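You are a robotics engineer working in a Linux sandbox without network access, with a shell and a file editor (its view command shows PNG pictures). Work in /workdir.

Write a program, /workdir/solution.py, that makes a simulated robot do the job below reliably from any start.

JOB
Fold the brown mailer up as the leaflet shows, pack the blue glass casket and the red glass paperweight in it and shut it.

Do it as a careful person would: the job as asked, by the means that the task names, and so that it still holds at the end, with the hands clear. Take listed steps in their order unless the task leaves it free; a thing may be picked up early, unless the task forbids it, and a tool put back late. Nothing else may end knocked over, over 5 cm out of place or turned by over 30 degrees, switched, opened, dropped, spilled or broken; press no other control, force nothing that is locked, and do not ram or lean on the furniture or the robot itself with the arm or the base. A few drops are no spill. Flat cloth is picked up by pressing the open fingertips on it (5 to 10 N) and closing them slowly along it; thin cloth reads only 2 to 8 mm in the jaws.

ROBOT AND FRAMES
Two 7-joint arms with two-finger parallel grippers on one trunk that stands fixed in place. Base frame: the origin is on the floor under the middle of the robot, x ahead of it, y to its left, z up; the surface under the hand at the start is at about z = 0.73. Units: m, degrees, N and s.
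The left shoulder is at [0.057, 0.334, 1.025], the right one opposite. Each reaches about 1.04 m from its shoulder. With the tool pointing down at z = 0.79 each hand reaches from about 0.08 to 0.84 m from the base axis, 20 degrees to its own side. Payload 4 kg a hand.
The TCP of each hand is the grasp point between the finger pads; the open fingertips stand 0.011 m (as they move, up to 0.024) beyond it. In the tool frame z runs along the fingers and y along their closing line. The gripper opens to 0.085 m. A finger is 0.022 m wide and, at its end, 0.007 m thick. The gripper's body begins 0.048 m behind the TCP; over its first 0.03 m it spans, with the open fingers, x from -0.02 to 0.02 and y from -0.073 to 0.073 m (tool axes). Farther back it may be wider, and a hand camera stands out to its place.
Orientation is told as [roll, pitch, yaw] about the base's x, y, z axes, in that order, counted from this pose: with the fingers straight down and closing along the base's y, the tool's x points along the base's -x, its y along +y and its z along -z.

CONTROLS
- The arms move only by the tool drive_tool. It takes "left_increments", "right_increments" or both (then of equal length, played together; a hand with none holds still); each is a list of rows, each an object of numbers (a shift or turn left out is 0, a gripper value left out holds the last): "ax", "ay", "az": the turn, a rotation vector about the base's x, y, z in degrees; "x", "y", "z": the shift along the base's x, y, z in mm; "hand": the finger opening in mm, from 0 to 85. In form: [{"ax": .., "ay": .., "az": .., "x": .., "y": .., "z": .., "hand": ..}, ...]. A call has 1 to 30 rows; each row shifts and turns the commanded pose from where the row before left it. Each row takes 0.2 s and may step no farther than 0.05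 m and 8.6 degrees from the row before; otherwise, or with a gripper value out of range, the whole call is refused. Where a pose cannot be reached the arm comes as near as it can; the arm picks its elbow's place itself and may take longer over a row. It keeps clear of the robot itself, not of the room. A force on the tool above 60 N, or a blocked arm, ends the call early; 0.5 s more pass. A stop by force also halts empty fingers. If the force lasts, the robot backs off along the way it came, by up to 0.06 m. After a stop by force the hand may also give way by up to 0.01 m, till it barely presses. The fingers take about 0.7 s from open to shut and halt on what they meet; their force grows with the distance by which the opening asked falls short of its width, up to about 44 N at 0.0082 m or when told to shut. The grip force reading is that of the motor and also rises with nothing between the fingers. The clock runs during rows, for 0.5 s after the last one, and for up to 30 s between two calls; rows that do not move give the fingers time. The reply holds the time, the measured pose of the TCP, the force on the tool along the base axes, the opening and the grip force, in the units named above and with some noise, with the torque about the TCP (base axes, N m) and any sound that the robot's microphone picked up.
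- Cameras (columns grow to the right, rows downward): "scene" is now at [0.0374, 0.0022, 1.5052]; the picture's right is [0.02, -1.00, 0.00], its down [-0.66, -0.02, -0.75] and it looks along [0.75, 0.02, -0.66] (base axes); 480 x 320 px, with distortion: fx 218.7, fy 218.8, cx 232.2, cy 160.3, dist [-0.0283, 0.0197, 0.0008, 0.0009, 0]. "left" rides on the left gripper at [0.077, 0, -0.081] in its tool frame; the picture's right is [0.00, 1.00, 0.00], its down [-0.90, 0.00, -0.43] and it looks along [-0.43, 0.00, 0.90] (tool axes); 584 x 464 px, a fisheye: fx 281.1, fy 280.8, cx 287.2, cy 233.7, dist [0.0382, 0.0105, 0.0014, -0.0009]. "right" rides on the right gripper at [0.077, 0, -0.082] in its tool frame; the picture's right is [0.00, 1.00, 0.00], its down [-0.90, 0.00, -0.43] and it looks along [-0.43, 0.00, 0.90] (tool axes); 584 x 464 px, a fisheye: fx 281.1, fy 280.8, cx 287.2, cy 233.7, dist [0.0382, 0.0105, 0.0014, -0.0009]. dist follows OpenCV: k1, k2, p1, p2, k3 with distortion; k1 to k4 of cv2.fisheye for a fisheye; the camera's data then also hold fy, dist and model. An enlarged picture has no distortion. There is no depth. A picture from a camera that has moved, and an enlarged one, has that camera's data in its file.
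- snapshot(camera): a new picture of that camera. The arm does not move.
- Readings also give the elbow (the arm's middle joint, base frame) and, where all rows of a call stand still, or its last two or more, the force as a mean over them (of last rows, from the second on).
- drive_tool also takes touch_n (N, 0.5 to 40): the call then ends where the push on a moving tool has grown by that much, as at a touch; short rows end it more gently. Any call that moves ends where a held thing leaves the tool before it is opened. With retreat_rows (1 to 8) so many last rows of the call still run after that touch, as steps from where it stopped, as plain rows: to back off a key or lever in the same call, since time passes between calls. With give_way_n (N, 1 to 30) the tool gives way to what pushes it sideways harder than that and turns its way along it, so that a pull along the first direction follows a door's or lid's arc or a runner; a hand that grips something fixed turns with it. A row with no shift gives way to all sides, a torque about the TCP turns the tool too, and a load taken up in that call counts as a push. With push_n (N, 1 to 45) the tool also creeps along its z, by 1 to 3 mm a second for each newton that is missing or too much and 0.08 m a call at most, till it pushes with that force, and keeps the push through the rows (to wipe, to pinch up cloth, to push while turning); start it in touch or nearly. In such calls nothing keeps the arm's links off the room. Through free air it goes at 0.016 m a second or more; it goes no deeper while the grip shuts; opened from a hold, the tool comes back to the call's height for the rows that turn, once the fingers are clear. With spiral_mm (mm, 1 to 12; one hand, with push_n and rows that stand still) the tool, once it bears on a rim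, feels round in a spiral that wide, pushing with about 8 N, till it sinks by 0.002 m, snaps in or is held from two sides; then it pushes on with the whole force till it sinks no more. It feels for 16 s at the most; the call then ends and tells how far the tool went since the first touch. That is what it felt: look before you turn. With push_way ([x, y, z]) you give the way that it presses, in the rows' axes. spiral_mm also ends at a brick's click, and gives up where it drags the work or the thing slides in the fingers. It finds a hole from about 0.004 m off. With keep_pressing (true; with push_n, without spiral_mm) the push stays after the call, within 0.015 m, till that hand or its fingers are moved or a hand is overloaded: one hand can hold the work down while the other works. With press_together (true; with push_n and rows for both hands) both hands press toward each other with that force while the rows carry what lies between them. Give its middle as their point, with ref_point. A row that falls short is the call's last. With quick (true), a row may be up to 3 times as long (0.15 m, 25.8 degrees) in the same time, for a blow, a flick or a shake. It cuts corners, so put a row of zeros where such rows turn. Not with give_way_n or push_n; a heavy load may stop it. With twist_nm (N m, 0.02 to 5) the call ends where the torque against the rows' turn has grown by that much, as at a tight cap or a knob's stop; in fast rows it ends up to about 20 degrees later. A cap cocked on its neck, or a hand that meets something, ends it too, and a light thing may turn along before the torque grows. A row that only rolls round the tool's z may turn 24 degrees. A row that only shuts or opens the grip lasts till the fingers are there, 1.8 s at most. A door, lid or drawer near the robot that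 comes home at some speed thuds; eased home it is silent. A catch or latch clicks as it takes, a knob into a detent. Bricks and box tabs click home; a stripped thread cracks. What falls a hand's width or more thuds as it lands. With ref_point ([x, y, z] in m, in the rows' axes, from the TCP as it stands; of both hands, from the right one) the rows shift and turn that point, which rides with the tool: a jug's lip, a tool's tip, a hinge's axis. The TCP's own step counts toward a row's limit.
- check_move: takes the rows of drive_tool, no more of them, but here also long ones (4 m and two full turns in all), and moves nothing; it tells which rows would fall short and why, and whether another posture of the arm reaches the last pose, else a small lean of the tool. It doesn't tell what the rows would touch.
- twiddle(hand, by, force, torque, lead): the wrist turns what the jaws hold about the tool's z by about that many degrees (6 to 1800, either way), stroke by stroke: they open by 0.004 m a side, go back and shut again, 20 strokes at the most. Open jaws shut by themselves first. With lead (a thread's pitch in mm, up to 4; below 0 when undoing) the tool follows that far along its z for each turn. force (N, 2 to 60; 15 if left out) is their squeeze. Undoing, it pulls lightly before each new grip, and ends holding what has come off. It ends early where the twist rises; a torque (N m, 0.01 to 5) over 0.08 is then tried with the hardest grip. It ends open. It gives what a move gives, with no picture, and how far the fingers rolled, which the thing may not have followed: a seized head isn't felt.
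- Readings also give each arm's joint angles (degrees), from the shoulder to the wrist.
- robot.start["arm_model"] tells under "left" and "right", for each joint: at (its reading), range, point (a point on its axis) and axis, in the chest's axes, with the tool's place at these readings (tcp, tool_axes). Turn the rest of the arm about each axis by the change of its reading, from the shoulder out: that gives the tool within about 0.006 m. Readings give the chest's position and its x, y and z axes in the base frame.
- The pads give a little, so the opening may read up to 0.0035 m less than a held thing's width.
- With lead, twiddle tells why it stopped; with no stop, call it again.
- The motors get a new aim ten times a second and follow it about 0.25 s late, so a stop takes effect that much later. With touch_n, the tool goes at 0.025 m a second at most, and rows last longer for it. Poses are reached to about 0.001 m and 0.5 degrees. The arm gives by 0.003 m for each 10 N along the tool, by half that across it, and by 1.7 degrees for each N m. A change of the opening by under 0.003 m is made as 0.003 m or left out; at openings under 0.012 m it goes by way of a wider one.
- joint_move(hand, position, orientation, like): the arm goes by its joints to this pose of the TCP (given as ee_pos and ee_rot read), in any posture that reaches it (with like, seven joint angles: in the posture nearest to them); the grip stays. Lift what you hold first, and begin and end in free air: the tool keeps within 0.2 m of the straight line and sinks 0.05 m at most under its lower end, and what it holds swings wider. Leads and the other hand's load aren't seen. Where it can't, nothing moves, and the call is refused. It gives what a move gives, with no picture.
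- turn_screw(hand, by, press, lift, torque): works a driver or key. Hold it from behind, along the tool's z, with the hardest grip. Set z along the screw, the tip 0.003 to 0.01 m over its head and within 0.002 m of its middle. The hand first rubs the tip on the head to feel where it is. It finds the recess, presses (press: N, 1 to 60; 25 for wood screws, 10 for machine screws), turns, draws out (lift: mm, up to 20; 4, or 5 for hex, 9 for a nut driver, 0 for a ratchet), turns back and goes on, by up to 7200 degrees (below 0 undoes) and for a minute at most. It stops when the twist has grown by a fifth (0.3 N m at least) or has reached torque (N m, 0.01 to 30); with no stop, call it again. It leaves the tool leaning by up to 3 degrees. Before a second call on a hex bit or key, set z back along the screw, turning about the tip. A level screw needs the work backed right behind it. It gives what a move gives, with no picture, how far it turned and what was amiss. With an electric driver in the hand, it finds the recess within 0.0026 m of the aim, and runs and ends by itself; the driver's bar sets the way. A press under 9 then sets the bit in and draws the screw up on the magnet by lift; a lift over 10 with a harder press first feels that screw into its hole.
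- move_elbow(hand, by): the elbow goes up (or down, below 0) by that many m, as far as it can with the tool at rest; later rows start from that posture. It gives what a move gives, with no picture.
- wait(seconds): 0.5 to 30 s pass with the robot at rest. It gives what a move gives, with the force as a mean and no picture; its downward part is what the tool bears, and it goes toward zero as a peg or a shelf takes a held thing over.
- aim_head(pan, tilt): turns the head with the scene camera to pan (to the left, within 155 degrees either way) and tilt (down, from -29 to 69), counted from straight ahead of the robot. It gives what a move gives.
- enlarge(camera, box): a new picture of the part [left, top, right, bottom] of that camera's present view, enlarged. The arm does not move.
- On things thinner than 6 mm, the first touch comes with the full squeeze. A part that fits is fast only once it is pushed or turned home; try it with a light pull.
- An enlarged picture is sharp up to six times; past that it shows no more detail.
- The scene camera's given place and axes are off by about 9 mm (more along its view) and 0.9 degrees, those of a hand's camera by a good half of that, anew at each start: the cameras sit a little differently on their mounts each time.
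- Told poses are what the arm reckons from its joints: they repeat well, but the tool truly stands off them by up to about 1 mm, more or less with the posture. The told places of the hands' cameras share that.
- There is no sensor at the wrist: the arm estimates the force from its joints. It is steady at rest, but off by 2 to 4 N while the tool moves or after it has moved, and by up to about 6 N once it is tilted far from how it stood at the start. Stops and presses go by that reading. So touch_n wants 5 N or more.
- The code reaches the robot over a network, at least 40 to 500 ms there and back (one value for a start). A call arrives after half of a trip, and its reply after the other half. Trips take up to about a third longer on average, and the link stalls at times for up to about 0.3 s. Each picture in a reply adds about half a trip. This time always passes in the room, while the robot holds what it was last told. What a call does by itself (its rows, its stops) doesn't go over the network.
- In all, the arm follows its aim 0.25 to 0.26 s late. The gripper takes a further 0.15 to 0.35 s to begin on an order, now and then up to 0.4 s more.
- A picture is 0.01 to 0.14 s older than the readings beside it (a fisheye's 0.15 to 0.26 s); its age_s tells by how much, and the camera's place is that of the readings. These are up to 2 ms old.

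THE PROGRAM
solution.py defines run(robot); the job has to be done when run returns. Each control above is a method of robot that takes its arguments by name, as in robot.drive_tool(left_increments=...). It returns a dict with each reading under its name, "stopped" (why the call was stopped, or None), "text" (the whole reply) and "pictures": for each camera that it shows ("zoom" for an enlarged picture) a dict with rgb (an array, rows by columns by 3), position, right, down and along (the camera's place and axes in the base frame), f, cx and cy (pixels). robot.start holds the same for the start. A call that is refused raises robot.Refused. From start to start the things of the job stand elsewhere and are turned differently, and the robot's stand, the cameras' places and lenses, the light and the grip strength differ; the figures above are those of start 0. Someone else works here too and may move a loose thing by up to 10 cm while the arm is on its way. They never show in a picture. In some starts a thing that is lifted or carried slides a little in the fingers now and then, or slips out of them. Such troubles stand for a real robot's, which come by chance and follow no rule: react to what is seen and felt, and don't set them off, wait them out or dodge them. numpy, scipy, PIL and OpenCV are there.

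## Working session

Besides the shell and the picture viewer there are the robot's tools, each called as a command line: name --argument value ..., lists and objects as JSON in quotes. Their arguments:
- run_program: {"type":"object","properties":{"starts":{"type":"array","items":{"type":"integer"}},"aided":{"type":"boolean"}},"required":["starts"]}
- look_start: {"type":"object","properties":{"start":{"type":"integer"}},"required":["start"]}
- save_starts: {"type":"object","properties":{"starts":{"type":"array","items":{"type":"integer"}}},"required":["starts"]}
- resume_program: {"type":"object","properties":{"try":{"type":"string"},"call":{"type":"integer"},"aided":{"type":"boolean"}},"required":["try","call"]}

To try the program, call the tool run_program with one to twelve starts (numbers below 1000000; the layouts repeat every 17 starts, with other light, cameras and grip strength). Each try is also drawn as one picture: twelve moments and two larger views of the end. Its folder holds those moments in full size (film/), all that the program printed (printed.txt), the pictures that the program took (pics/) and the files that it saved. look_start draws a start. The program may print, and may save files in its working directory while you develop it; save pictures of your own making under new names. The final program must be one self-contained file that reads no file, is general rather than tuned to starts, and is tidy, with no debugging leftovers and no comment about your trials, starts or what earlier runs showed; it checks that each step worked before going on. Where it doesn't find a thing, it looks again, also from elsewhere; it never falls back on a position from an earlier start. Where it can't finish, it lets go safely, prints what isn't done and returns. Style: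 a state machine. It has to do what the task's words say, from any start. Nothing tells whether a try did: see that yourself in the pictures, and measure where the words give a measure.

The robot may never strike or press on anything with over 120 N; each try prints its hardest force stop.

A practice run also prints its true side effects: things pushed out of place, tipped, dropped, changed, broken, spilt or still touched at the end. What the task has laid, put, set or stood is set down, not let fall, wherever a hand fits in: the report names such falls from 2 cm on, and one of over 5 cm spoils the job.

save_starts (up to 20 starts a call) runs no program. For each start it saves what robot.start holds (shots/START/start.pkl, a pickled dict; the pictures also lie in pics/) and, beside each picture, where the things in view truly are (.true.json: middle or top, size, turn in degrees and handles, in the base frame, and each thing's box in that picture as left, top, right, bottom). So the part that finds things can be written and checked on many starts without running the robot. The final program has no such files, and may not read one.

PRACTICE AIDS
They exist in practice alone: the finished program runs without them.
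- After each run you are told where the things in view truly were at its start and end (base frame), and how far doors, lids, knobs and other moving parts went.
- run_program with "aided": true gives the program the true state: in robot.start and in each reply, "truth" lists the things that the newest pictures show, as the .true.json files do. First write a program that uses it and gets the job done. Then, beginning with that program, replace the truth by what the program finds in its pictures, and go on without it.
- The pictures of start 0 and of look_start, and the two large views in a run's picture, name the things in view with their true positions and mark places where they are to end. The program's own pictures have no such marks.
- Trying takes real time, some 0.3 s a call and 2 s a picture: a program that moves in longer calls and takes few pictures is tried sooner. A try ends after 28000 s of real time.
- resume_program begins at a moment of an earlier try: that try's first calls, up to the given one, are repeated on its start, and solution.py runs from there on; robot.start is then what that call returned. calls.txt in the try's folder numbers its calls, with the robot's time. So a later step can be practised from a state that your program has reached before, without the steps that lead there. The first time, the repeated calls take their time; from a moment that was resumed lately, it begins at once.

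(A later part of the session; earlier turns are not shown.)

run_program --starts '[17,18,20,21,22,25,27,28,29,30,32,33]' --aided true

```text
start 17: the program ran to its end; ended at 1100 s after 566 calls; force stops 0; side effects: none; picture: runs/056_start17/film.png
truly, at the start (base frame, m): brown mailer middle [0.591, 0.221, 0.731], turned -39.0 degrees; blue glass casket middle [0.654, -0.046, 0.752], turned -48.0 degrees; brown mailer inside top [0.593, 0.224, 0.733], turned -39.0 degrees; red glass paperweight middle [0.569, -0.108, 0.75], turned -150.0 degrees; brown mailer left outer wall middle [0.496, 0.299, 0.731], turned to -0.0 degrees (shut 90.0, open 0.0); brown mailer left front ear middle [0.449, 0.222, 0.731], turned to -0.0 degrees (shut 90.0, open 0.0); brown mailer left wall top middle [0.467, 0.322, 0.731], turned to 0.0 degrees (shut 90.0, open 0.0); brown mailer left inner wall middle [0.438, 0.345, 0.731], turned to 0.0 degrees (shut 90.0, open 0.0); brown mailer left back ear middle [0.561, 0.36, 0.731], turned to 0.0 degrees (shut 90.0, open 0.0); brown mailer front wall middle [0.534, 0.151, 0.731], turned to 0.0 degrees (shut 90.0, open 0.0); order board middle [0.618, -0.073, 0.735], turned -54.0 degrees; brown mailer back wall middle [0.648, 0.292, 0.731], turned to -0.0 degrees (shut 90.0, open 0.0); brown mailer left lid wing middle [0.625, 0.425, 0.731], turned to 0.0 degrees (shut 90.0, open 0.0); brown mailer right front ear middle [0.62, 0.083, 0.731], turned to -0.0 degrees (shut 90.0, open 0.0); brown mailer right outer wall middle [0.686, 0.144, 0.731], turned to -0.0 degrees (shut 90.0, open 0.0); brown mailer lid middle [0.704, 0.361, 0.731], turned to -0.0 degrees (shut 90.0, open 0.0)
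truly, at the end (base frame, m): brown mailer middle [0.49, 0.224, 0.731], turned -87.0 degrees; blue glass casket middle [0.654, -0.046, 0.752], turned -48.0 degrees; brown mailer inside top [0.494, 0.225, 0.733], turned -87.0 degrees; red glass paperweight middle [0.569, -0.108, 0.75], turned -150.0 degrees; brown mailer left lid wing middle [0.549, 0.33, 0.854], turned to 2.5 degrees (shut 90.0, open 0.0); brown mailer left inner wall middle [0.481, 0.421, 0.732], turned to -0.0 degrees (shut 90.0, open 0.0); brown mailer left wall top middle [0.482, 0.384, 0.732], turned to -0.1 degrees (shut 90.0, open 0.0); brown mailer left front ear middle [0.452, 0.31, 0.766], turned to 84.5 degrees (shut 90.0, open 0.0); brown mailer left outer wall middle [0.484, 0.347, 0.732], turned to 0.1 degrees (shut 90.0, open 0.0); brown mailer left back ear middle [0.52, 0.315, 0.766], turned to 81.6 degrees (shut 90.0, open 0.0); brown mailer tuck flap middle [0.561, 0.228, 0.939], turned to 0.1 degrees (shut 90.0, open 0.0); blue glass wheel middle [0.601, -0.516, 0.748], turned 90.0 degrees; brown mailer lid middle [0.555, 0.228, 0.854], turned to 0.7 degrees (shut 90.0, open 0.0); kaleidoscope barrel middle [0.599, -0.651, 0.795], turned -82.0 degrees; brown mailer front wall middle [0.431, 0.221, 0.765], turned to 85.6 degrees (shut 90.0, open 0.0); brown mailer back wall middle [0.549, 0.227, 0.766], turned to 85.7 degrees (shut 90.0, open 0.0)
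truly, parts that move: brown mailer left outer wall turns from 90 (shut) to 0 (open) degrees: -0 at the start, -0 to 0.3 on the way, 0.1 at the end; brown mailer left front ear turns from 90 (shut) to 0 (open) degrees: -0 at the start, -28.6 to 148.2 on the way, 84.5 at the end; brown mailer left wall top turns from 90 (shut) to 0 (open) degrees: 0 at the start, -0.1 to 0 on the way, -0.1 at the end; brown mailer left inner wall turns from 90 (shut) to 0 (open) degrees: 0 at the start, -0.1 to 0 on the way, -0 at the end; brown mailer left back ear turns from 90 (shut) to 0 (open) degrees: 0 at the start, -28.2 to 142.9 on the way, 81.6 at the end; brown mailer front wall turns from 90 (shut) to 0 (open) degrees: 0 at the start, -0.1 to 148.9 on the way, 85.6 at the end; brown mailer back wall turns from 90 (shut) to 0 (open) degrees: -0 at the start, -0 to 148.5 on the way, 85.7 at the end; brown mailer left lid wing turns from 90 (shut) to 0 (open) degrees: 0 at the start, -9 to 63.3 on the way, 2.5 at the end
Not done: roll the right side in, lift the left side, crease

start 18: the program ran to its end; ended at 414 s after 214 calls; force stops 0; side effects: none; picture: runs/056_start18/film.png
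truly, at the start (base frame, m): brown mailer middle [0.595, 0.282, 0.731], turned -95.0 degrees; blue glass casket middle [0.717, -0.137, 0.752], turned 73.0 degrees; brown mailer inside top [0.599, 0.281, 0.733], turned -95.0 degrees; red glass paperweight middle [0.813, -0.178, 0.75], turned -29.0 degrees; brown mailer front wall middle [0.505, 0.29, 0.731], turned to 0.0 degrees (shut 90.0, open 0.0); brown mailer left front ear middle [0.517, 0.4, 0.731], turned to -0.0 degrees (shut 90.0, open 0.0); brown mailer right front ear middle [0.496, 0.18, 0.731], turned to -0.0 degrees (shut 90.0, open 0.0); brown mailer left outer wall middle [0.607, 0.404, 0.731], turned to -0.0 degrees (shut 90.0, open 0.0); brown mailer back wall middle [0.685, 0.273, 0.731], turned to -0.0 degrees (shut 90.0, open 0.0); brown mailer right outer wall middle [0.584, 0.16, 0.731], turned to -0.0 degrees (shut 90.0, open 0.0); brown mailer left wall top middle [0.61, 0.441, 0.731], turned to 0.0 degrees (shut 90.0, open 0.0); brown mailer left back ear middle [0.694, 0.383, 0.731], turned to 0.0 degrees (shut 90.0, open 0.0); brown mailer right wall top middle [0.58, 0.123, 0.731], turned to 0.0 degrees (shut 90.0, open 0.0); brown mailer right back ear middle [0.673, 0.164, 0.731], turned to 0.0 degrees (shut 90.0, open 0.0); brown mailer left inner wall middle [0.614, 0.477, 0.731], turned to 0.0 degrees (shut 90.0, open 0.0); brown mailer right inner wall middle [0.577, 0.086, 0.731], turned to 0.0 degrees (shut 90.0, open 0.0)
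truly, at the end (base frame, m): brown mailer middle [0.534, 0.21, 0.732], turned -87.0 degrees; blue glass casket middle [0.717, -0.137, 0.752], turned 73.0 degrees; brown mailer inside top [0.538, 0.21, 0.733], turned -87.0 degrees; red glass paperweight middle [0.813, -0.178, 0.75], turned -29.0 degrees; brown mailer left inner wall middle [0.524, 0.406, 0.732], turned to -0.0 degrees (shut 90.0, open 0.0); brown mailer left wall top middle [0.526, 0.37, 0.731], turned to 0.0 degrees (shut 90.0, open 0.0); brown mailer left front ear middle [0.439, 0.315, 0.732], turned to 0.5 degrees (shut 90.0, open 0.0); brown mailer left outer wall middle [0.528, 0.332, 0.732], turned to -0.0 degrees (shut 90.0, open 0.0); brown mailer left back ear middle [0.617, 0.325, 0.732], turned to 0.1 degrees (shut 90.0, open 0.0); brown mailer front wall middle [0.444, 0.205, 0.731], turned to -0.1 degrees (shut 90.0, open 0.0); blue glass wheel middle [0.701, -0.566, 0.748], turned 90.0 degrees
truly, parts that move: brown mailer front wall turns from 90 (shut) to 0 (open) degrees: 0 at the start, -0.1 to 0 on the way, -0.1 at the end; brown mailer left front ear turns from 90 (shut) to 0 (open) degrees: -0 at the start, -0 to 0.5 on the way, 0.5 at the end; brown mailer right front ear turns from 90 (shut) to 0 (open) degrees: -0 at the start, -0 to 0.1 on the way, 0 at the end; brown mailer left outer wall turns from 90 (shut) to 0 (open) degrees: -0 at the start, -0 to -0 on the way, -0 at the end; brown mailer back wall turns from 90 (shut) to 0 (open) degrees: -0 at the start, -0 to -0 on the way, 0 at the end; brown mailer right outer wall turns from 90 (shut) to 0 (open) degrees: -0 at the start, -0 to -0 on the way, 0 at the end; brown mailer left wall top turns from 90 (shut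) to 0 (open) degrees: 0 at the start, 0 to 0 on the way, 0 at the end; brown mailer left back ear turns from 90 (shut) to 0 (open) degrees: 0 at the start, 0 to 0.1 on the way, 0.1 at the end
Not done: lift a wing, raise the back wall, raise the front

start 20: the program ran to its end; ended at 446 s after 254 calls; force stops 3, the hardest at 60 N; side effects: none; picture: runs/056_start20/film.png
truly, at the start (base frame, m): brown mailer middle [0.572, 0.324, 0.731], turned -46.0 degrees; blue glass casket middle [0.517, -0.082, 0.752], turned 109.0 degrees; brown mailer inside top [0.575, 0.327, 0.733], turned -46.0 degrees; red glass paperweight middle [0.62, -0.06, 0.75], turned 7.0 degrees; order board middle [0.561, -0.073, 0.735], turned 103.0 degrees; brown mailer left front ear middle [0.431, 0.342, 0.731], turned to -0.0 degrees (shut 90.0, open 0.0); brown mailer front wall middle [0.506, 0.262, 0.731], turned to 0.0 degrees (shut 90.0, open 0.0); brown mailer left outer wall middle [0.487, 0.413, 0.731], turned to -0.0 degrees (shut 90.0, open 0.0); brown mailer left wall top middle [0.461, 0.44, 0.731], turned to 0.0 degrees (shut 90.0, open 0.0); brown mailer left inner wall middle [0.436, 0.467, 0.731], turned to 0.0 degrees (shut 90.0, open 0.0); brown mailer right front ear middle [0.583, 0.183, 0.731], turned to -0.0 degrees (shut 90.0, open 0.0); brown mailer left back ear middle [0.56, 0.466, 0.731], turned to 0.0 degrees (shut 90.0, open 0.0); brown mailer back wall middle [0.637, 0.387, 0.731], turned to -0.0 degrees (shut 90.0, open 0.0); brown mailer right outer wall middle [0.656, 0.236, 0.731], turned to -0.0 degrees (shut 90.0, open 0.0); brown mailer right wall top middle [0.682, 0.209, 0.731], turned to 0.0 degrees (shut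 90.0, open 0.0); brown mailer right back ear middle [0.712, 0.306, 0.731], turned to 0.0 degrees (shut 90.0, open 0.0)
truly, at the end (base frame, m): brown mailer middle [0.514, 0.271, 0.731], turned -97.0 degrees; blue glass casket middle [0.517, -0.082, 0.752], turned 109.0 degrees; brown mailer inside top [0.518, 0.27, 0.733], turned -97.0 degrees; red glass paperweight middle [0.62, -0.06, 0.75], turned 7.0 degrees; brown mailer left front ear middle [0.44, 0.391, 0.738], turned to 0.4 degrees (shut 90.0, open 0.0); brown mailer left inner wall middle [0.539, 0.466, 0.732], turned to -0.1 degrees (shut 90.0, open 0.0); brown mailer left wall top middle [0.534, 0.429, 0.732], turned to -0.2 degrees (shut 90.0, open 0.0); brown mailer left outer wall middle [0.53, 0.392, 0.732], turned to 0.2 degrees (shut 90.0, open 0.0); blue glass wheel middle [0.601, -0.516, 0.748], turned 90.0 degrees; brown mailer left back ear middle [0.608, 0.37, 0.753], turned to 0.0 degrees (shut 90.0, open 0.0); brown mailer front wall middle [0.425, 0.282, 0.738], turned to 10.7 degrees (shut 90.0, open 0.0); brown mailer left lid wing middle [0.665, 0.35, 0.823], turned to 32.5 degrees (shut 90.0, open 0.0); kaleidoscope barrel middle [0.599, -0.651, 0.795], turned -82.0 degrees; brown mailer back wall middle [0.595, 0.26, 0.754], turned to 41.9 degrees (shut 90.0, open 0.0); brown mailer lid middle [0.661, 0.252, 0.813], turned to -0.2 degrees (shut 90.0, open 0.0); wheel board middle [0.673, -0.58, 0.741], turned -90.0 degrees
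truly, parts that move: brown mailer left front ear turns from 90 (shut) to 0 (open) degrees: -0 at the start, -0 to 0.4 on the way, 0.4 at the end; brown mailer front wall turns from 90 (shut) to 0 (open) degrees: 0 at the start, 0 to 35.3 on the way, 10.7 at the end; brown mailer left outer wall turns from 90 (shut) to 0 (open) degrees: -0 at the start, -0 to 0.7 on the way, 0.2 at the end; brown mailer left wall top turns from 90 (shut) to 0 (open) degrees: 0 at the start, -0.2 to 0 on the way, -0.2 at the end; brown mailer left inner wall turns from 90 (shut) to 0 (open) degrees: 0 at the start, -0.1 to 0 on the way, -0.1 at the end; brown mailer right front ear turns from 90 (shut) to 0 (open) degrees: -0 at the start, -0 to 1.4 on the way, 1.1 at the end; brown mailer left back ear turns from 90 (shut) to 0 (open) degrees: 0 at the start, 0 to 0.1 on the way, 0 at the end; brown mailer back wall turns from 90 (shut) to 0 (open) degrees: -0 at the start, -0 to 95.3 on the way, 41.9 at the end
Not done: raise the front wall, set the back wall, flatten t

start 21: the program ran to its end; ended at 1262 s after 647 calls; force stops 0; side effects: none; picture: runs/056_start21/film.png
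truly, at the start (base frame, m): brown mailer middle [0.431, 0.278, 0.731], turned -77.0 degrees; blue glass casket middle [0.533, -0.076, 0.752], turned -72.0 degrees; brown mailer inside top [0.435, 0.279, 0.733], turned -77.0 degrees; red glass paperweight middle [0.43, -0.098, 0.75], turned -174.0 degrees; brown mailer left lid wing middle [0.584, 0.417, 0.731], turned to 0.0 degrees (shut 90.0, open 0.0); order board middle [0.489, -0.086, 0.735], turned -78.0 degrees; brown mailer left back ear middle [0.494, 0.405, 0.731], turned to 0.0 degrees (shut 90.0, open 0.0); brown mailer left inner wall middle [0.388, 0.469, 0.731], turned to 0.0 degrees (shut 90.0, open 0.0); brown mailer left wall top middle [0.396, 0.434, 0.731], turned to 0.0 degrees (shut 90.0, open 0.0); brown mailer left outer wall middle [0.404, 0.397, 0.731], turned to -0.0 degrees (shut 90.0, open 0.0); brown mailer lid middle [0.606, 0.317, 0.731], turned to -0.0 degrees (shut 90.0, open 0.0); brown mailer right inner wall middle [0.475, 0.086, 0.731], turned to 0.0 degrees (shut 90.0, open 0.0); brown mailer back wall middle [0.52, 0.298, 0.731], turned to -0.0 degrees (shut 90.0, open 0.0); brown mailer tuck flap middle [0.69, 0.336, 0.731], turned to -0.0 degrees (shut 90.0, open 0.0); brown mailer right wall top middle [0.467, 0.122, 0.731], turned to 0.0 degrees (shut 90.0, open 0.0); brown mailer right outer wall middle [0.459, 0.158, 0.731], turned to -0.0 degrees (shut 90.0, open 0.0)
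truly, at the end (base frame, m): brown mailer middle [0.479, 0.192, 0.731], turned -84.0 degrees; brown mailer inside top [0.483, 0.193, 0.733], turned -84.0 degrees; brown mailer left wall top middle [0.47, 0.277, 0.799], turned to 91.7 degrees (shut 90.0, open 0.0); blue glass wheel middle [0.551, -0.566, 0.748], turned 90.0 degrees; brown mailer left outer wall middle [0.469, 0.28, 0.766], turned to 89.6 degrees (shut 90.0, open 0.0); brown mailer left front ear middle [0.438, 0.273, 0.764], turned to 89.5 degrees (shut 90.0, open 0.0); brown mailer left lid wing middle [0.472, 0.269, 0.772], turned to 89.1 degrees (shut 90.0, open 0.0); brown mailer left inner wall middle [0.47, 0.273, 0.766], turned to 87.7 degrees (shut 90.0, open 0.0); kaleidoscope barrel middle [0.549, -0.702, 0.795], turned -82.0 degrees; brown mailer lid middle [0.479, 0.192, 0.797], turned to 91.4 degrees (shut 90.0, open 0.0); order board middle [0.489, -0.086, 0.735], turned -78.0 degrees; brown mailer front wall middle [0.422, 0.186, 0.765], turned to 89.3 degrees (shut 90.0, open 0.0); brown mailer tuck flap middle [0.425, 0.186, 0.764], turned to 88.3 degrees (shut 90.0, open 0.0); wheel board middle [0.623, -0.63, 0.741], turned -90.0 degrees; brown mailer back wall middle [0.535, 0.198, 0.766], turned to 91.1 degrees (shut 90.0, open 0.0); red glass wheel middle [0.695, -0.566, 0.748], turned 170.0 degrees
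truly, parts that move: brown mailer left lid wing turns from 90 (shut) to 0 (open) degrees: 0 at the start, -10 to 149.3 on the way, 89.1 at the end; brown mailer left back ear turns from 90 (shut) to 0 (open) degrees: 0 at the start, -30.5 to 146.8 on the way, 89.5 at the end; brown mailer left inner wall turns from 90 (shut) to 0 (open) degrees: 0 at the start, -0.1 to 111.6 on the way, 87.7 at the end; brown mailer left wall top turns from 90 (shut) to 0 (open) degrees: 0 at the start, -0.1 to 98.2 on the way, 91.7 at the end; brown mailer left outer wall turns from 90 (shut) to 0 (open) degrees: -0 at the start, -0 to 90.4 on the way, 89.6 at the end; brown mailer lid turns from 90 (shut) to 0 (open) degrees: -0 at the start, -3.1 to 91.4 on the way, 91.4 at the end; brown mailer right inner wall turns from 90 (shut) to 0 (open) degrees: 0 at the start, -0.1 to 110.1 on the way, 90.3 at the end; brown mailer back wall turns from 90 (shut) to 0 (open) degrees: -0 at the start, -0 to 149.1 on the way, 91.1 at the end
The mailer is folded, packed and shut.

start 22: the program ran to its end; ended at 1257 s after 617 calls; force stops 0; side effects: none; picture: runs/056_start22/film.png
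truly, at the start (base frame, m): brown mailer middle [0.465, 0.213, 0.731], turned -93.0 degrees; blue glass casket middle [0.581, -0.246, 0.752], turned -134.0 degrees; brown mailer inside top [0.469, 0.213, 0.733], turned -93.0 degrees; red glass paperweight middle [0.513, -0.166, 0.75], turned 124.0 degrees; order board middle [0.552, -0.212, 0.735], turned -140.0 degrees; brown mailer right inner wall middle [0.454, 0.017, 0.731], turned to 0.0 degrees (shut 90.0, open 0.0); brown mailer right wall top middle [0.456, 0.054, 0.731], turned to 0.0 degrees (shut 90.0, open 0.0); brown mailer right back ear middle [0.548, 0.098, 0.731], turned to 0.0 degrees (shut 90.0, open 0.0); brown mailer right outer wall middle [0.458, 0.091, 0.731], turned to -0.0 degrees (shut 90.0, open 0.0); brown mailer front wall middle [0.375, 0.219, 0.731], turned to 0.0 degrees (shut 90.0, open 0.0); brown mailer right lid wing middle [0.638, 0.101, 0.731], turned to 0.0 degrees (shut 90.0, open 0.0); brown mailer right front ear middle [0.37, 0.109, 0.731], turned to -0.0 degrees (shut 90.0, open 0.0); brown mailer back wall middle [0.556, 0.208, 0.731], turned to -0.0 degrees (shut 90.0, open 0.0); brown mailer left front ear middle [0.383, 0.328, 0.731], turned to -0.0 degrees (shut 90.0, open 0.0); brown mailer left outer wall middle [0.472, 0.336, 0.731], turned to -0.0 degrees (shut 90.0, open 0.0); brown mailer left back ear middle [0.561, 0.318, 0.731], turned to 0.0 degrees (shut 90.0, open 0.0)
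truly, at the end (base frame, m): brown mailer middle [0.478, 0.133, 0.731], turned -85.0 degrees; blue glass wheel middle [0.501, -0.616, 0.748], turned 90.0 degrees; order board middle [0.552, -0.212, 0.735], turned -140.0 degrees; brown mailer left wall top middle [0.471, 0.218, 0.799], turned to 91.2 degrees (shut 90.0, open 0.0); brown mailer left outer wall middle [0.471, 0.221, 0.766], turned to 89.6 degrees (shut 90.0, open 0.0); brown mailer left front ear middle [0.439, 0.215, 0.764], turned to 89.5 degrees (shut 90.0, open 0.0); brown mailer left lid wing middle [0.473, 0.21, 0.772], turned to 89.1 degrees (shut 90.0, open 0.0); brown mailer left inner wall middle [0.471, 0.214, 0.766], turned to 88.2 degrees (shut 90.0, open 0.0); kaleidoscope barrel middle [0.499, -0.751, 0.795], turned -82.0 degrees; red glass wheel middle [0.645, -0.616, 0.748], turned 170.0 degrees; wheel board middle [0.573, -0.68, 0.741], turned -90.0 degrees
truly, parts that move: brown mailer right inner wall turns from 90 (shut) to 0 (open) degrees: 0 at the start, -0.1 to 114.3 on the way, 91.1 at the end; brown mailer right wall top turns from 90 (shut) to 0 (open) degrees: 0 at the start, -1 to 93.3 on the way, 88.3 at the end; brown mailer right back ear turns from 90 (shut) to 0 (open) degrees: 0 at the start, -31.7 to 144.9 on the way, 89.5 at the end; brown mailer right outer wall turns from 90 (shut) to 0 (open) degrees: -0 at the start, -1.8 to 91.6 on the way, 89.6 at the end; brown mailer front wall turns from 90 (shut) to 0 (open) degrees: 0 at the start, 0 to 150.9 on the way, 89.3 at the end; brown mailer right lid wing turns from 90 (shut) to 0 (open) degrees: 0 at the start, 0 to 151 on the way, 89.1 at the end; brown mailer right front ear turns from 90 (shut) to 0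 (open) degrees: -0 at the start, -36.9 to 146.8 on the way, 89.5 at the end; brown mailer back wall turns from 90 (shut) to 0 (open) degrees: -0 at the start, -0 to 149.4 on the way, 91 at the end
The mailer is folded, packed and shut.

start 25: the program ran to its end; ended at 1106 s after 554 calls; force stops 0; side effects: none; picture: runs/056_start25/film.png
truly, at the start (base frame, m): brown mailer middle [0.593, 0.281, 0.731], turned -57.0 degrees; blue glass casket middle [0.686, -0.049, 0.752], turned 11.0 degrees; brown mailer inside top [0.597, 0.283, 0.733], turned -57.0 degrees; red glass paperweight middle [0.695, -0.154, 0.75], turned -91.0 degrees; brown mailer left wall top middle [0.506, 0.414, 0.731], turned to 0.0 degrees (shut 90.0, open 0.0); brown mailer left outer wall middle [0.526, 0.383, 0.731], turned to -0.0 degrees (shut 90.0, open 0.0); brown mailer left inner wall middle [0.486, 0.445, 0.731], turned to 0.0 degrees (shut 90.0, open 0.0); brown mailer left back ear middle [0.608, 0.422, 0.731], turned to 0.0 degrees (shut 90.0, open 0.0); brown mailer left front ear middle [0.459, 0.324, 0.731], turned to -0.0 degrees (shut 90.0, open 0.0); kaleidoscope barrel middle [0.649, -0.652, 0.795], turned -82.0 degrees; brown mailer left lid wing middle [0.687, 0.464, 0.731], turned to 0.0 degrees (shut 90.0, open 0.0); brown mailer back wall middle [0.669, 0.33, 0.731], turned to -0.0 degrees (shut 90.0, open 0.0); brown mailer front wall middle [0.518, 0.231, 0.731], turned to 0.0 degrees (shut 90.0, open 0.0); brown mailer lid middle [0.744, 0.379, 0.731], turned to -0.0 degrees (shut 90.0, open 0.0); blue glass wheel middle [0.651, -0.516, 0.748], turned 90.0 degrees; brown mailer right back ear middle [0.728, 0.237, 0.731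], turned to 0.0 degrees (shut 90.0, open 0.0)
truly, at the end (base frame, m): brown mailer middle [0.499, 0.207, 0.731], turned -90.0 degrees; blue glass casket middle [0.686, -0.049, 0.752], turned 11.0 degrees; brown mailer inside top [0.503, 0.207, 0.733], turned -90.0 degrees; red glass paperweight middle [0.695, -0.154, 0.75], turned -91.0 degrees; brown mailer left inner wall middle [0.497, 0.404, 0.732], turned to -0.1 degrees (shut 90.0, open 0.0); brown mailer left lid wing middle [0.563, 0.31, 0.854], turned to 2.0 degrees (shut 90.0, open 0.0); brown mailer left wall top middle [0.498, 0.367, 0.732], turned to -0.0 degrees (shut 90.0, open 0.0); brown mailer left front ear middle [0.464, 0.294, 0.766], turned to 84.5 degrees (shut 90.0, open 0.0); brown mailer left outer wall middle [0.498, 0.33, 0.732], turned to 0.1 degrees (shut 90.0, open 0.0); brown mailer left back ear middle [0.532, 0.295, 0.766], turned to 83.1 degrees (shut 90.0, open 0.0); brown mailer tuck flap middle [0.571, 0.208, 0.939], turned to 0.1 degrees (shut 90.0, open 0.0); blue glass wheel middle [0.651, -0.516, 0.748], turned 90.0 degrees; brown mailer lid middle [0.565, 0.208, 0.854], turned to 0.5 degrees (shut 90.0, open 0.0); brown mailer front wall middle [0.44, 0.207, 0.765], turned to 85.5 degrees (shut 90.0, open 0.0); kaleidoscope barrel middle [0.649, -0.652, 0.795], turned -82.0 degrees; brown mailer back wall middle [0.558, 0.208, 0.766], turned to 85.4 degrees (shut 90.0, open 0.0)
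truly, parts that move: brown mailer left wall top turns from 90 (shut) to 0 (open) degrees: 0 at the start, -0.1 to 0.1 on the way, -0 at the end; brown mailer left outer wall turns from 90 (shut) to 0 (open) degrees: -0 at the start, -0 to 0.6 on the way, 0.1 at the end; brown mailer left inner wall turns from 90 (shut) to 0 (open) degrees: 0 at the start, -0.1 to 0 on the way, -0.1 at the end; brown mailer left back ear turns from 90 (shut) to 0 (open) degrees: 0 at the start, -29.8 to 145.8 on the way, 83.1 at the end; brown mailer left front ear turns from 90 (shut) to 0 (open) degrees: -0 at the start, -27.9 to 148.1 on the way, 84.5 at the end; brown mailer left lid wing turns from 90 (shut) to 0 (open) degrees: 0 at the start, -9.7 to 64.4 on the way, 2 at the end; brown mailer back wall turns from 90 (shut) to 0 (open) degrees: -0 at the start, -0 to 148.9 on the way, 85.4 at the end; brown mailer front wall turns from 90 (shut) to 0 (open) degrees: 0 at the start, -0.2 to 148.7 on the way, 85.5 at the end
Not done: roll the right side in, lift the left side, crease

start 27: the program ran to its end; ended at 1287 s after 622 calls; force stops 0; side effects: none; picture: runs/056_start27/film.png
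truly, at the start (base frame, m): brown mailer middle [0.472, 0.171, 0.731], turned -88.0 degrees; blue glass casket middle [0.527, -0.222, 0.752], turned 30.0 degrees; brown mailer inside top [0.476, 0.171, 0.733], turned -88.0 degrees; red glass paperweight middle [0.569, -0.319, 0.75], turned -72.0 degrees; order board middle [0.545, -0.264, 0.735], turned 24.0 degrees; brown mailer left outer wall middle [0.467, 0.293, 0.731], turned to -0.0 degrees (shut 90.0, open 0.0); brown mailer back wall middle [0.563, 0.175, 0.731], turned to -0.0 degrees (shut 90.0, open 0.0); brown mailer left back ear middle [0.557, 0.284, 0.731], turned to 0.0 degrees (shut 90.0, open 0.0); brown mailer left wall top middle [0.465, 0.331, 0.731], turned to 0.0 degrees (shut 90.0, open 0.0); brown mailer front wall middle [0.382, 0.167, 0.731], turned to 0.0 degrees (shut 90.0, open 0.0); brown mailer left front ear middle [0.378, 0.277, 0.731], turned to -0.0 degrees (shut 90.0, open 0.0); brown mailer right inner wall middle [0.48, -0.026, 0.731], turned to 0.0 degrees (shut 90.0, open 0.0); brown mailer left inner wall middle [0.464, 0.367, 0.731], turned to 0.0 degrees (shut 90.0, open 0.0); brown mailer left lid wing middle [0.647, 0.28, 0.731], turned to 0.0 degrees (shut 90.0, open 0.0); brown mailer lid middle [0.651, 0.178, 0.731], turned to -0.0 degrees (shut 90.0, open 0.0); brown mailer right back ear middle [0.566, 0.065, 0.731], turned to 0.0 degrees (shut 90.0, open 0.0)
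truly, at the end (base frame, m): brown mailer middle [0.48, 0.128, 0.731], turned -84.0 degrees; order board middle [0.545, -0.264, 0.735], turned 24.0 degrees; brown mailer left wall top middle [0.47, 0.213, 0.799], turned to 91.4 degrees (shut 90.0, open 0.0); brown mailer left outer wall middle [0.47, 0.216, 0.766], turned to 89.6 degrees (shut 90.0, open 0.0); brown mailer left front ear middle [0.439, 0.209, 0.764], turned to 89.5 degrees (shut 90.0, open 0.0); brown mailer left lid wing middle [0.473, 0.205, 0.772], turned to 89.1 degrees (shut 90.0, open 0.0); brown mailer left inner wall middle [0.471, 0.209, 0.766], turned to 88.0 degrees (shut 90.0, open 0.0); blue glass wheel middle [0.551, -0.716, 0.748], turned 90.0 degrees
truly, parts that move: brown mailer left outer wall turns from 90 (shut) to 0 (open) degrees: -0 at the start, -0 to 90.4 on the way, 89.6 at the end; brown mailer back wall turns from 90 (shut) to 0 (open) degrees: -0 at the start, -0 to 148.6 on the way, 91.1 at the end; brown mailer left back ear turns from 90 (shut) to 0 (open) degrees: 0 at the start, -28.7 to 147.5 on the way, 89.5 at the end; brown mailer left wall top turns from 90 (shut) to 0 (open) degrees: 0 at the start, -0.2 to 99 on the way, 91.4 at the end; brown mailer front wall turns from 90 (shut) to 0 (open) degrees: 0 at the start, 0 to 149.2 on the way, 89.3 at the end; brown mailer left front ear turns from 90 (shut) to 0 (open) degrees: -0 at the start, -29.9 to 147.1 on the way, 89.5 at the end; brown mailer right inner wall turns from 90 (shut) to 0 (open) degrees: 0 at the start, -0.1 to 110.3 on the way, 90.6 at the end; brown mailer left inner wall turns from 90 (shut) to 0 (open) degrees: 0 at the start, -0.1 to 110.1 on the way, 88 at the end
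The mailer is folded, packed and shut.

start 28: the program ran to its end; ended at 1440 s after 666 calls; force stops 0; side effects: none; picture: runs/056_start28/film.png
truly, at the start (base frame, m): brown mailer middle [0.403, 0.205, 0.731], turned -86.0 degrees; blue glass casket middle [0.549, -0.255, 0.752], turned -157.0 degrees; brown mailer inside top [0.407, 0.205, 0.733], turned -86.0 degrees; red glass paperweight middle [0.518, -0.155, 0.75], turned 101.0 degrees; order board middle [0.536, -0.212, 0.735], turned -163.0 degrees; brown mailer left back ear middle [0.484, 0.321, 0.731], turned to 0.0 degrees (shut 90.0, open 0.0); brown mailer back wall middle [0.493, 0.212, 0.731], turned to -0.0 degrees (shut 90.0, open 0.0); brown mailer left outer wall middle [0.394, 0.327, 0.731], turned to -0.0 degrees (shut 90.0, open 0.0); brown mailer right inner wall middle [0.418, 0.009, 0.731], turned to 0.0 degrees (shut 90.0, open 0.0); brown mailer left wall top middle [0.391, 0.364, 0.731], turned to 0.0 degrees (shut 90.0, open 0.0); brown mailer left lid wing middle [0.574, 0.32, 0.731], turned to 0.0 degrees (shut 90.0, open 0.0); brown mailer lid middle [0.582, 0.219, 0.731], turned to -0.0 degrees (shut 90.0, open 0.0); brown mailer left inner wall middle [0.388, 0.401, 0.731], turned to 0.0 degrees (shut 90.0, open 0.0); brown mailer right wall top middle [0.415, 0.045, 0.731], turned to 0.0 degrees (shut 90.0, open 0.0); brown mailer left front ear middle [0.306, 0.308, 0.731], turned to -0.0 degrees (shut 90.0, open 0.0); brown mailer front wall middle [0.313, 0.198, 0.731], turned to 0.0 degrees (shut 90.0, open 0.0)
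truly, at the end (base frame, m): brown mailer middle [0.45, 0.205, 0.731], turned -86.0 degrees; blue glass casket middle [0.549, -0.255, 0.752], turned -157.0 degrees; brown mailer inside top [0.454, 0.206, 0.733], turned -86.0 degrees; red glass paperweight middle [0.518, -0.155, 0.75], turned 101.0 degrees; brown mailer left lid wing middle [0.499, 0.312, 0.854], turned to 2.0 degrees (shut 90.0, open 0.0); brown mailer left wall top middle [0.44, 0.334, 0.788], turned to 56.3 degrees (shut 90.0, open 0.0); brown mailer left inner wall middle [0.442, 0.303, 0.804], turned to 49.0 degrees (shut 90.0, open 0.0); brown mailer left outer wall middle [0.441, 0.314, 0.758], turned to 51.6 degrees (shut 90.0, open 0.0); brown mailer left front ear middle [0.411, 0.289, 0.765], turned to 86.1 degrees (shut 90.0, open 0.0); brown mailer left back ear middle [0.475, 0.294, 0.765], turned to 86.0 degrees (shut 90.0, open 0.0); brown mailer tuck flap middle [0.51, 0.21, 0.94], turned to 0.1 degrees (shut 90.0, open 0.0); blue glass wheel middle [0.501, -0.616, 0.748], turned 90.0 degrees; order board middle [0.536, -0.212, 0.735], turned -163.0 degrees; brown mailer lid middle [0.508, 0.21, 0.854], turned to 0.2 degrees (shut 90.0, open 0.0); brown mailer front wall middle [0.392, 0.201, 0.765], turned to 88.4 degrees (shut 90.0, open 0.0); kaleidoscope barrel middle [0.499, -0.751, 0.795], turned -82.0 degrees
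truly, parts that move: brown mailer left back ear turns from 90 (shut) to 0 (open) degrees: 0 at the start, -32 to 149 on the way, 86 at the end; brown mailer back wall turns from 90 (shut) to 0 (open) degrees: -0 at the start, -0 to 149.5 on the way, 88.9 at the end; brown mailer left outer wall turns from 90 (shut) to 0 (open) degrees: -0 at the start, -0 to 90.4 on the way, 51.6 at the end; brown mailer right inner wall turns from 90 (shut) to 0 (open) degrees: 0 at the start, -0.1 to 110.1 on the way, 87.1 at the end; brown mailer left wall top turns from 90 (shut) to 0 (open) degrees: 0 at the start, -0.4 to 99.4 on the way, 56.3 at the end; brown mailer left lid wing turns from 90 (shut) to 0 (open) degrees: 0 at the start, -10 to 66.6 on the way, 2 at the end; brown mailer lid turns from 90 (shut) to 0 (open) degrees: -0 at the start, -0 to 3.4 on the way, 0.2 at the end; brown mailer left inner wall turns from 90 (shut) to 0 (open) degrees: 0 at the start, -0.1 to 109.8 on the way, 49 at the end
Not done: roll the left side in, draw the box near, pack the

start 29: the program ran to its end; ended at 1370 s after 695 calls; force stops 0; side effects: none; picture: runs/056_start29/film.png
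truly, at the start (base frame, m): brown mailer middle [0.455, 0.185, 0.731], turned -91.0 degrees; blue glass casket middle [0.563, -0.206, 0.752], turned -166.0 degrees; brown mailer inside top [0.459, 0.185, 0.733], turned -91.0 degrees; red glass paperweight middle [0.549, -0.102, 0.75], turned 92.0 degrees; brown mailer left back ear middle [0.545, 0.293, 0.731], turned to 0.0 degrees (shut 90.0, open 0.0); brown mailer left inner wall middle [0.457, 0.381, 0.731], turned to 0.0 degrees (shut 90.0, open 0.0); brown mailer left wall top middle [0.457, 0.344, 0.731], turned to 0.0 degrees (shut 90.0, open 0.0); brown mailer left outer wall middle [0.456, 0.307, 0.731], turned to -0.0 degrees (shut 90.0, open 0.0); brown mailer left lid wing middle [0.635, 0.284, 0.731], turned to 0.0 degrees (shut 90.0, open 0.0); brown mailer back wall middle [0.545, 0.183, 0.731], turned to -0.0 degrees (shut 90.0, open 0.0); brown mailer left front ear middle [0.367, 0.296, 0.731], turned to -0.0 degrees (shut 90.0, open 0.0); order board middle [0.557, -0.162, 0.735], turned -172.0 degrees; brown mailer lid middle [0.634, 0.182, 0.731], turned to -0.0 degrees (shut 90.0, open 0.0); brown mailer tuck flap middle [0.719, 0.181, 0.731], turned to -0.0 degrees (shut 90.0, open 0.0); brown mailer front wall middle [0.364, 0.186, 0.731], turned to 0.0 degrees (shut 90.0, open 0.0); mailer leaflet middle [0.86, 0.31, 0.863], turned -86.0 degrees
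truly, at the end (base frame, m): brown mailer middle [0.478, 0.139, 0.731], turned -80.0 degrees; blue glass wheel middle [0.501, -0.566, 0.748], turned 90.0 degrees; kaleidoscope barrel middle [0.499, -0.701, 0.795], turned -82.0 degrees; brown mailer left wall top middle [0.464, 0.223, 0.799], turned to 91.8 degrees (shut 90.0, open 0.0); brown mailer left outer wall middle [0.463, 0.227, 0.766], turned to 89.6 degrees (shut 90.0, open 0.0); order board middle [0.557, -0.162, 0.735], turned -172.0 degrees; brown mailer left front ear middle [0.433, 0.218, 0.764], turned to 89.5 degrees (shut 90.0, open 0.0); wheel board middle [0.573, -0.63, 0.741], turned -90.0 degrees; brown mailer left lid wing middle [0.467, 0.216, 0.772], turned to 89.1 degrees (shut 90.0, open 0.0); brown mailer left inner wall middle [0.465, 0.22, 0.766], turned to 87.6 degrees (shut 90.0, open 0.0); red glass wheel middle [0.645, -0.566, 0.748], turned 170.0 degrees
truly, parts that move: brown mailer left back ear turns from 90 (shut) to 0 (open) degrees: 0 at the start, -34.6 to 144.3 on the way, 89.5 at the end; brown mailer left inner wall turns from 90 (shut) to 0 (open) degrees: 0 at the start, -0.1 to 109.8 on the way, 87.6 at the end; brown mailer left wall top turns from 90 (shut) to 0 (open) degrees: 0 at the start, -0.6 to 98.2 on the way, 91.8 at the end; brown mailer left outer wall turns from 90 (shut) to 0 (open) degrees: -0 at the start, -0 to 90.4 on the way, 89.6 at the end; brown mailer left lid wing turns from 90 (shut) to 0 (open) degrees: 0 at the start, -9.5 to 150.7 on the way, 89.1 at the end; brown mailer back wall turns from 90 (shut) to 0 (open) degrees: -0 at the start, -0 to 150.2 on the way, 91.1 at the end; brown mailer left front ear turns from 90 (shut) to 0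 (open) degrees: -0 at the start, -29.9 to 148.9 on the way, 89.5 at the end; brown mailer lid turns from 90 (shut) to 0 (open) degrees: -0 at the start, -3.1 to 91.4 on the way, 91.4 at the end
The mailer is folded, packed and shut.

start 30: the program ran to its end; ended at 432 s after 213 calls; force stops 0; side effects: none; picture: runs/056_start30/film.png
truly, at the start (base frame, m): brown mailer middle [0.621, 0.246, 0.731], turned -56.0 degrees; blue glass casket middle [0.663, -0.1, 0.752], turned 22.0 degrees; brown mailer inside top [0.625, 0.248, 0.733], turned -56.0 degrees; red glass paperweight middle [0.692, -0.201, 0.75], turned -80.0 degrees; brown mailer left front ear middle [0.486, 0.288, 0.731], turned to -0.0 degrees (shut 90.0, open 0.0); brown mailer left outer wall middle [0.553, 0.348, 0.731], turned to -0.0 degrees (shut 90.0, open 0.0); brown mailer front wall middle [0.547, 0.196, 0.731], turned to 0.0 degrees (shut 90.0, open 0.0); brown mailer left wall top middle [0.532, 0.379, 0.731], turned to 0.0 degrees (shut 90.0, open 0.0); brown mailer left inner wall middle [0.512, 0.409, 0.731], turned to 0.0 degrees (shut 90.0, open 0.0); brown mailer left back ear middle [0.634, 0.387, 0.731], turned to 0.0 degrees (shut 90.0, open 0.0); brown mailer back wall middle [0.697, 0.297, 0.731], turned to -0.0 degrees (shut 90.0, open 0.0); order board middle [0.675, -0.143, 0.735], turned 16.0 degrees; brown mailer right front ear middle [0.609, 0.105, 0.731], turned to -0.0 degrees (shut 90.0, open 0.0); brown mailer right outer wall middle [0.69, 0.145, 0.731], turned to -0.0 degrees (shut 90.0, open 0.0); brown mailer right back ear middle [0.757, 0.205, 0.731], turned to 0.0 degrees (shut 90.0, open 0.0); brown mailer left lid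 wing middle [0.713, 0.431, 0.731], turned to 0.0 degrees (shut 90.0, open 0.0)
truly, at the end (base frame, m): brown mailer middle [0.539, 0.205, 0.732], turned -86.0 degrees; blue glass casket middle [0.663, -0.1, 0.752], turned 22.0 degrees; brown mailer inside top [0.543, 0.205, 0.733], turned -86.0 degrees; red glass paperweight middle [0.692, -0.201, 0.75], turned -80.0 degrees; brown mailer left inner wall middle [0.527, 0.401, 0.732], turned to 0.0 degrees (shut 90.0, open 0.0); brown mailer left wall top middle [0.53, 0.364, 0.732], turned to 0.0 degrees (shut 90.0, open 0.0); brown mailer left front ear middle [0.444, 0.309, 0.731], turned to -0.0 degrees (shut 90.0, open 0.0); brown mailer left outer wall middle [0.532, 0.327, 0.732], turned to -0.0 degrees (shut 90.0, open 0.0); brown mailer left back ear middle [0.622, 0.32, 0.732], turned to 0.1 degrees (shut 90.0, open 0.0); brown mailer front wall middle [0.449, 0.199, 0.731], turned to -0.3 degrees (shut 90.0, open 0.0); blue glass wheel middle [0.701, -0.566, 0.748], turned 90.0 degrees
truly, parts that move: brown mailer left front ear turns from 90 (shut) to 0 (open) degrees: -0 at the start, -0 to -0 on the way, -0 at the end; brown mailer left outer wall turns from 90 (shut) to 0 (open) degrees: -0 at the start, -0 to -0 on the way, -0 at the end; brown mailer front wall turns from 90 (shut) to 0 (open) degrees: 0 at the start, -0.5 to 0 on the way, -0.3 at the end; brown mailer left wall top turns from 90 (shut) to 0 (open) degrees: 0 at the start, 0 to 0 on the way, 0 at the end; brown mailer left inner wall turns from 90 (shut) to 0 (open) degrees: 0 at the start, 0 to 0 on the way, 0 at the end; brown mailer left back ear turns from 90 (shut) to 0 (open) degrees: 0 at the start, 0 to 0.1 on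 the way, 0.1 at the end; brown mailer back wall turns from 90 (shut) to 0 (open) degrees: -0 at the start, -0 to 0.1 on the way, 0 at the end; brown mailer right front ear turns from 90 (shut) to 0 (open) degrees: -0 at the start, -0 to 0.1 on the way, 0.1 at the end
Not done: lift a wing, raise the back wall, raise the front

start 32: the program ran to its end; ended at 533 s after 265 calls; force stops 0; side effects: none; picture: runs/056_start32/film.png
truly, at the start (base frame, m): brown mailer middle [0.583, 0.133, 0.732], turned -115.0 degrees; blue glass casket middle [0.677, -0.206, 0.752], turned -84.0 degrees; brown mailer inside top [0.587, 0.132, 0.733], turned -115.0 degrees; red glass paperweight middle [0.572, -0.206, 0.75], turned 174.0 degrees; brown mailer front wall middle [0.501, 0.171, 0.732], turned to -0.0 degrees (shut 90.0, open 0.0); brown mailer left front ear middle [0.548, 0.27, 0.732], turned to -0.0 degrees (shut 90.0, open 0.0); brown mailer right front ear middle [0.456, 0.07, 0.732], turned to -0.0 degrees (shut 90.0, open 0.0); brown mailer left outer wall middle [0.634, 0.245, 0.732], turned to -0.0 degrees (shut 90.0, open 0.0); brown mailer left wall top middle [0.65, 0.278, 0.732], turned to -0.0 degrees (shut 90.0, open 0.0); brown mailer right outer wall middle [0.532, 0.022, 0.732], turned to -0.0 degrees (shut 90.0, open 0.0); brown mailer back wall middle [0.666, 0.095, 0.732], turned to -0.0 degrees (shut 90.0, open 0.0); brown mailer left inner wall middle [0.665, 0.312, 0.732], turned to -0.0 degrees (shut 90.0, open 0.0); brown mailer left back ear middle [0.71, 0.196, 0.732], turned to -0.0 degrees (shut 90.0, open 0.0); brown mailer right wall top middle [0.517, -0.012, 0.732], turned to 0.0 degrees (shut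 90.0, open 0.0); brown mailer right back ear middle [0.618, -0.004, 0.732], turned to -0.0 degrees (shut 90.0, open 0.0); brown mailer right inner wall middle [0.501, -0.045, 0.732], turned to 0.0 degrees (shut 90.0, open 0.0)
truly, at the end (base frame, m): brown mailer middle [0.515, 0.209, 0.732], turned -102.0 degrees; blue glass casket middle [0.677, -0.206, 0.752], turned -84.0 degrees; brown mailer inside top [0.519, 0.209, 0.733], turned -102.0 degrees; red glass paperweight middle [0.572, -0.206, 0.75], turned 174.0 degrees; brown mailer left front ear middle [0.452, 0.335, 0.743], turned to 0.3 degrees (shut 90.0, open 0.0); brown mailer left inner wall middle [0.555, 0.402, 0.732], turned to -0.1 degrees (shut 90.0, open 0.0); brown mailer left wall top middle [0.548, 0.366, 0.732], turned to -0.2 degrees (shut 90.0, open 0.0); brown mailer left outer wall middle [0.54, 0.329, 0.732], turned to 0.2 degrees (shut 90.0, open 0.0); blue glass wheel middle [0.601, -0.616, 0.748], turned 90.0 degrees; brown mailer front wall middle [0.429, 0.228, 0.743], turned to 20.3 degrees (shut 90.0, open 0.0); brown mailer left back ear middle [0.617, 0.301, 0.753], turned to 0.1 degrees (shut 90.0, open 0.0); order board middle [0.632, -0.206, 0.735], turned -90.0 degrees; brown mailer left lid wing middle [0.672, 0.277, 0.822], turned to 32.3 degrees (shut 90.0, open 0.0)
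truly, parts that move: brown mailer front wall turns from 90 (shut) to 0 (open) degrees: -0 at the start, -0 to 47.3 on the way, 20.3 at the end; brown mailer left front ear turns from 90 (shut) to 0 (open) degrees: -0 at the start, -0 to 0.3 on the way, 0.3 at the end; brown mailer right front ear turns from 90 (shut) to 0 (open) degrees: -0 at the start, -0 to 1.3 on the way, 1 at the end; brown mailer left outer wall turns from 90 (shut) to 0 (open) degrees: -0 at the start, -0 to 0.6 on the way, 0.2 at the end; brown mailer left wall top turns from 90 (shut) to 0 (open) degrees: -0 at the start, -0.2 to -0 on the way, -0.2 at the end; brown mailer right outer wall turns from 90 (shut) to 0 (open) degrees: -0 at the start, -0 to 0.6 on the way, 0.4 at the end; brown mailer back wall turns from 90 (shut) to 0 (open) degrees: -0 at the start, -0 to 93.6 on the way, 41.1 at the end; brown mailer left inner wall turns from 90 (shut) to 0 (open) degrees: -0 at the start, -0.1 to -0 on the way, -0.1 at the end
Not done: raise the front wall, set the back wall, flatten t

start 33: the program ran to its end; ended at 1369 s after 717 calls; force stops 0; side effects: none; picture: runs/056_start33/film.png
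truly, at the start (base frame, m): brown mailer middle [0.631, 0.063, 0.731], turned 38.0 degrees; blue glass casket middle [0.618, -0.272, 0.752], turned -128.0 degrees; brown mailer inside top [0.628, 0.067, 0.733], turned 38.0 degrees; red glass paperweight middle [0.543, -0.198, 0.75], turned 130.0 degrees; brown mailer lid middle [0.522, 0.206, 0.731], turned to -0.0 degrees (shut 90.0, open 0.0); order board middle [0.586, -0.24, 0.735], turned -134.0 degrees; brown mailer back wall middle [0.576, 0.135, 0.731], turned to -0.0 degrees (shut 90.0, open 0.0); brown mailer left lid wing middle [0.441, 0.143, 0.731], turned to 0.0 degrees (shut 90.0, open 0.0); brown mailer tuck flap middle [0.47, 0.273, 0.731], turned to -0.0 degrees (shut 90.0, open 0.0); brown mailer left back ear middle [0.489, 0.067, 0.731], turned to 0.0 degrees (shut 90.0, open 0.0); brown mailer right lid wing middle [0.603, 0.268, 0.731], turned to 0.0 degrees (shut 90.0, open 0.0); brown mailer right back ear middle [0.664, 0.201, 0.731], turned to 0.0 degrees (shut 90.0, open 0.0); brown mailer left outer wall middle [0.534, -0.011, 0.731], turned to -0.0 degrees (shut 90.0, open 0.0); brown mailer left wall top middle [0.504, -0.034, 0.731], turned to 0.0 degrees (shut 90.0, open 0.0); brown mailer right outer wall middle [0.728, 0.138, 0.731], turned to -0.0 degrees (shut 90.0, open 0.0); brown mailer left inner wall middle [0.475, -0.056, 0.731], turned to 0.0 degrees (shut 90.0, open 0.0)
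truly, at the end (base frame, m): brown mailer middle [0.493, 0.135, 0.731], turned -82.0 degrees; order board middle [0.586, -0.24, 0.735], turned -134.0 degrees; brown mailer left wall top middle [0.481, 0.219, 0.799], turned to 90.8 degrees (shut 90.0, open 0.0); brown mailer left outer wall middle [0.48, 0.222, 0.766], turned to 89.6 degrees (shut 90.0, open 0.0); brown mailer left front ear middle [0.45, 0.214, 0.764], turned to 89.5 degrees (shut 90.0, open 0.0); brown mailer left lid wing middle [0.483, 0.212, 0.772], turned to 89.1 degrees (shut 90.0, open 0.0); brown mailer left inner wall middle [0.481, 0.215, 0.766], turned to 88.6 degrees (shut 90.0, open 0.0)
truly, parts that move: brown mailer lid turns from 90 (shut) to 0 (open) degrees: -0 at the start, -3.3 to 91.3 on the way, 91.3 at the end; brown mailer back wall turns from 90 (shut) to 0 (open) degrees: -0 at the start, -0 to 149 on the way, 91.1 at the end; brown mailer left lid wing turns from 90 (shut) to 0 (open) degrees: 0 at the start, -9.6 to 151 on the way, 89.1 at the end; brown mailer tuck flap turns from 90 (shut) to 0 (open) degrees: -0 at the start, -0 to 117.3 on the way, 88.3 at the end; brown mailer left back ear turns from 90 (shut) to 0 (open) degrees: 0 at the start, -30 to 146.3 on the way, 89.5 at the end; brown mailer right lid wing turns from 90 (shut) to 0 (open) degrees: 0 at the start, 0 to 148.8 on the way, 89.1 at the end; brown mailer right back ear turns from 90 (shut) to 0 (open) degrees: 0 at the start, -30 to 145.6 on the way, 89.5 at the end; brown mailer left outer wall turns from 90 (shut) to 0 (open) degrees: -0 at the start, -0 to 90.4 on the way, 89.6 at the end
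The mailer is folded, packed and shut.
```

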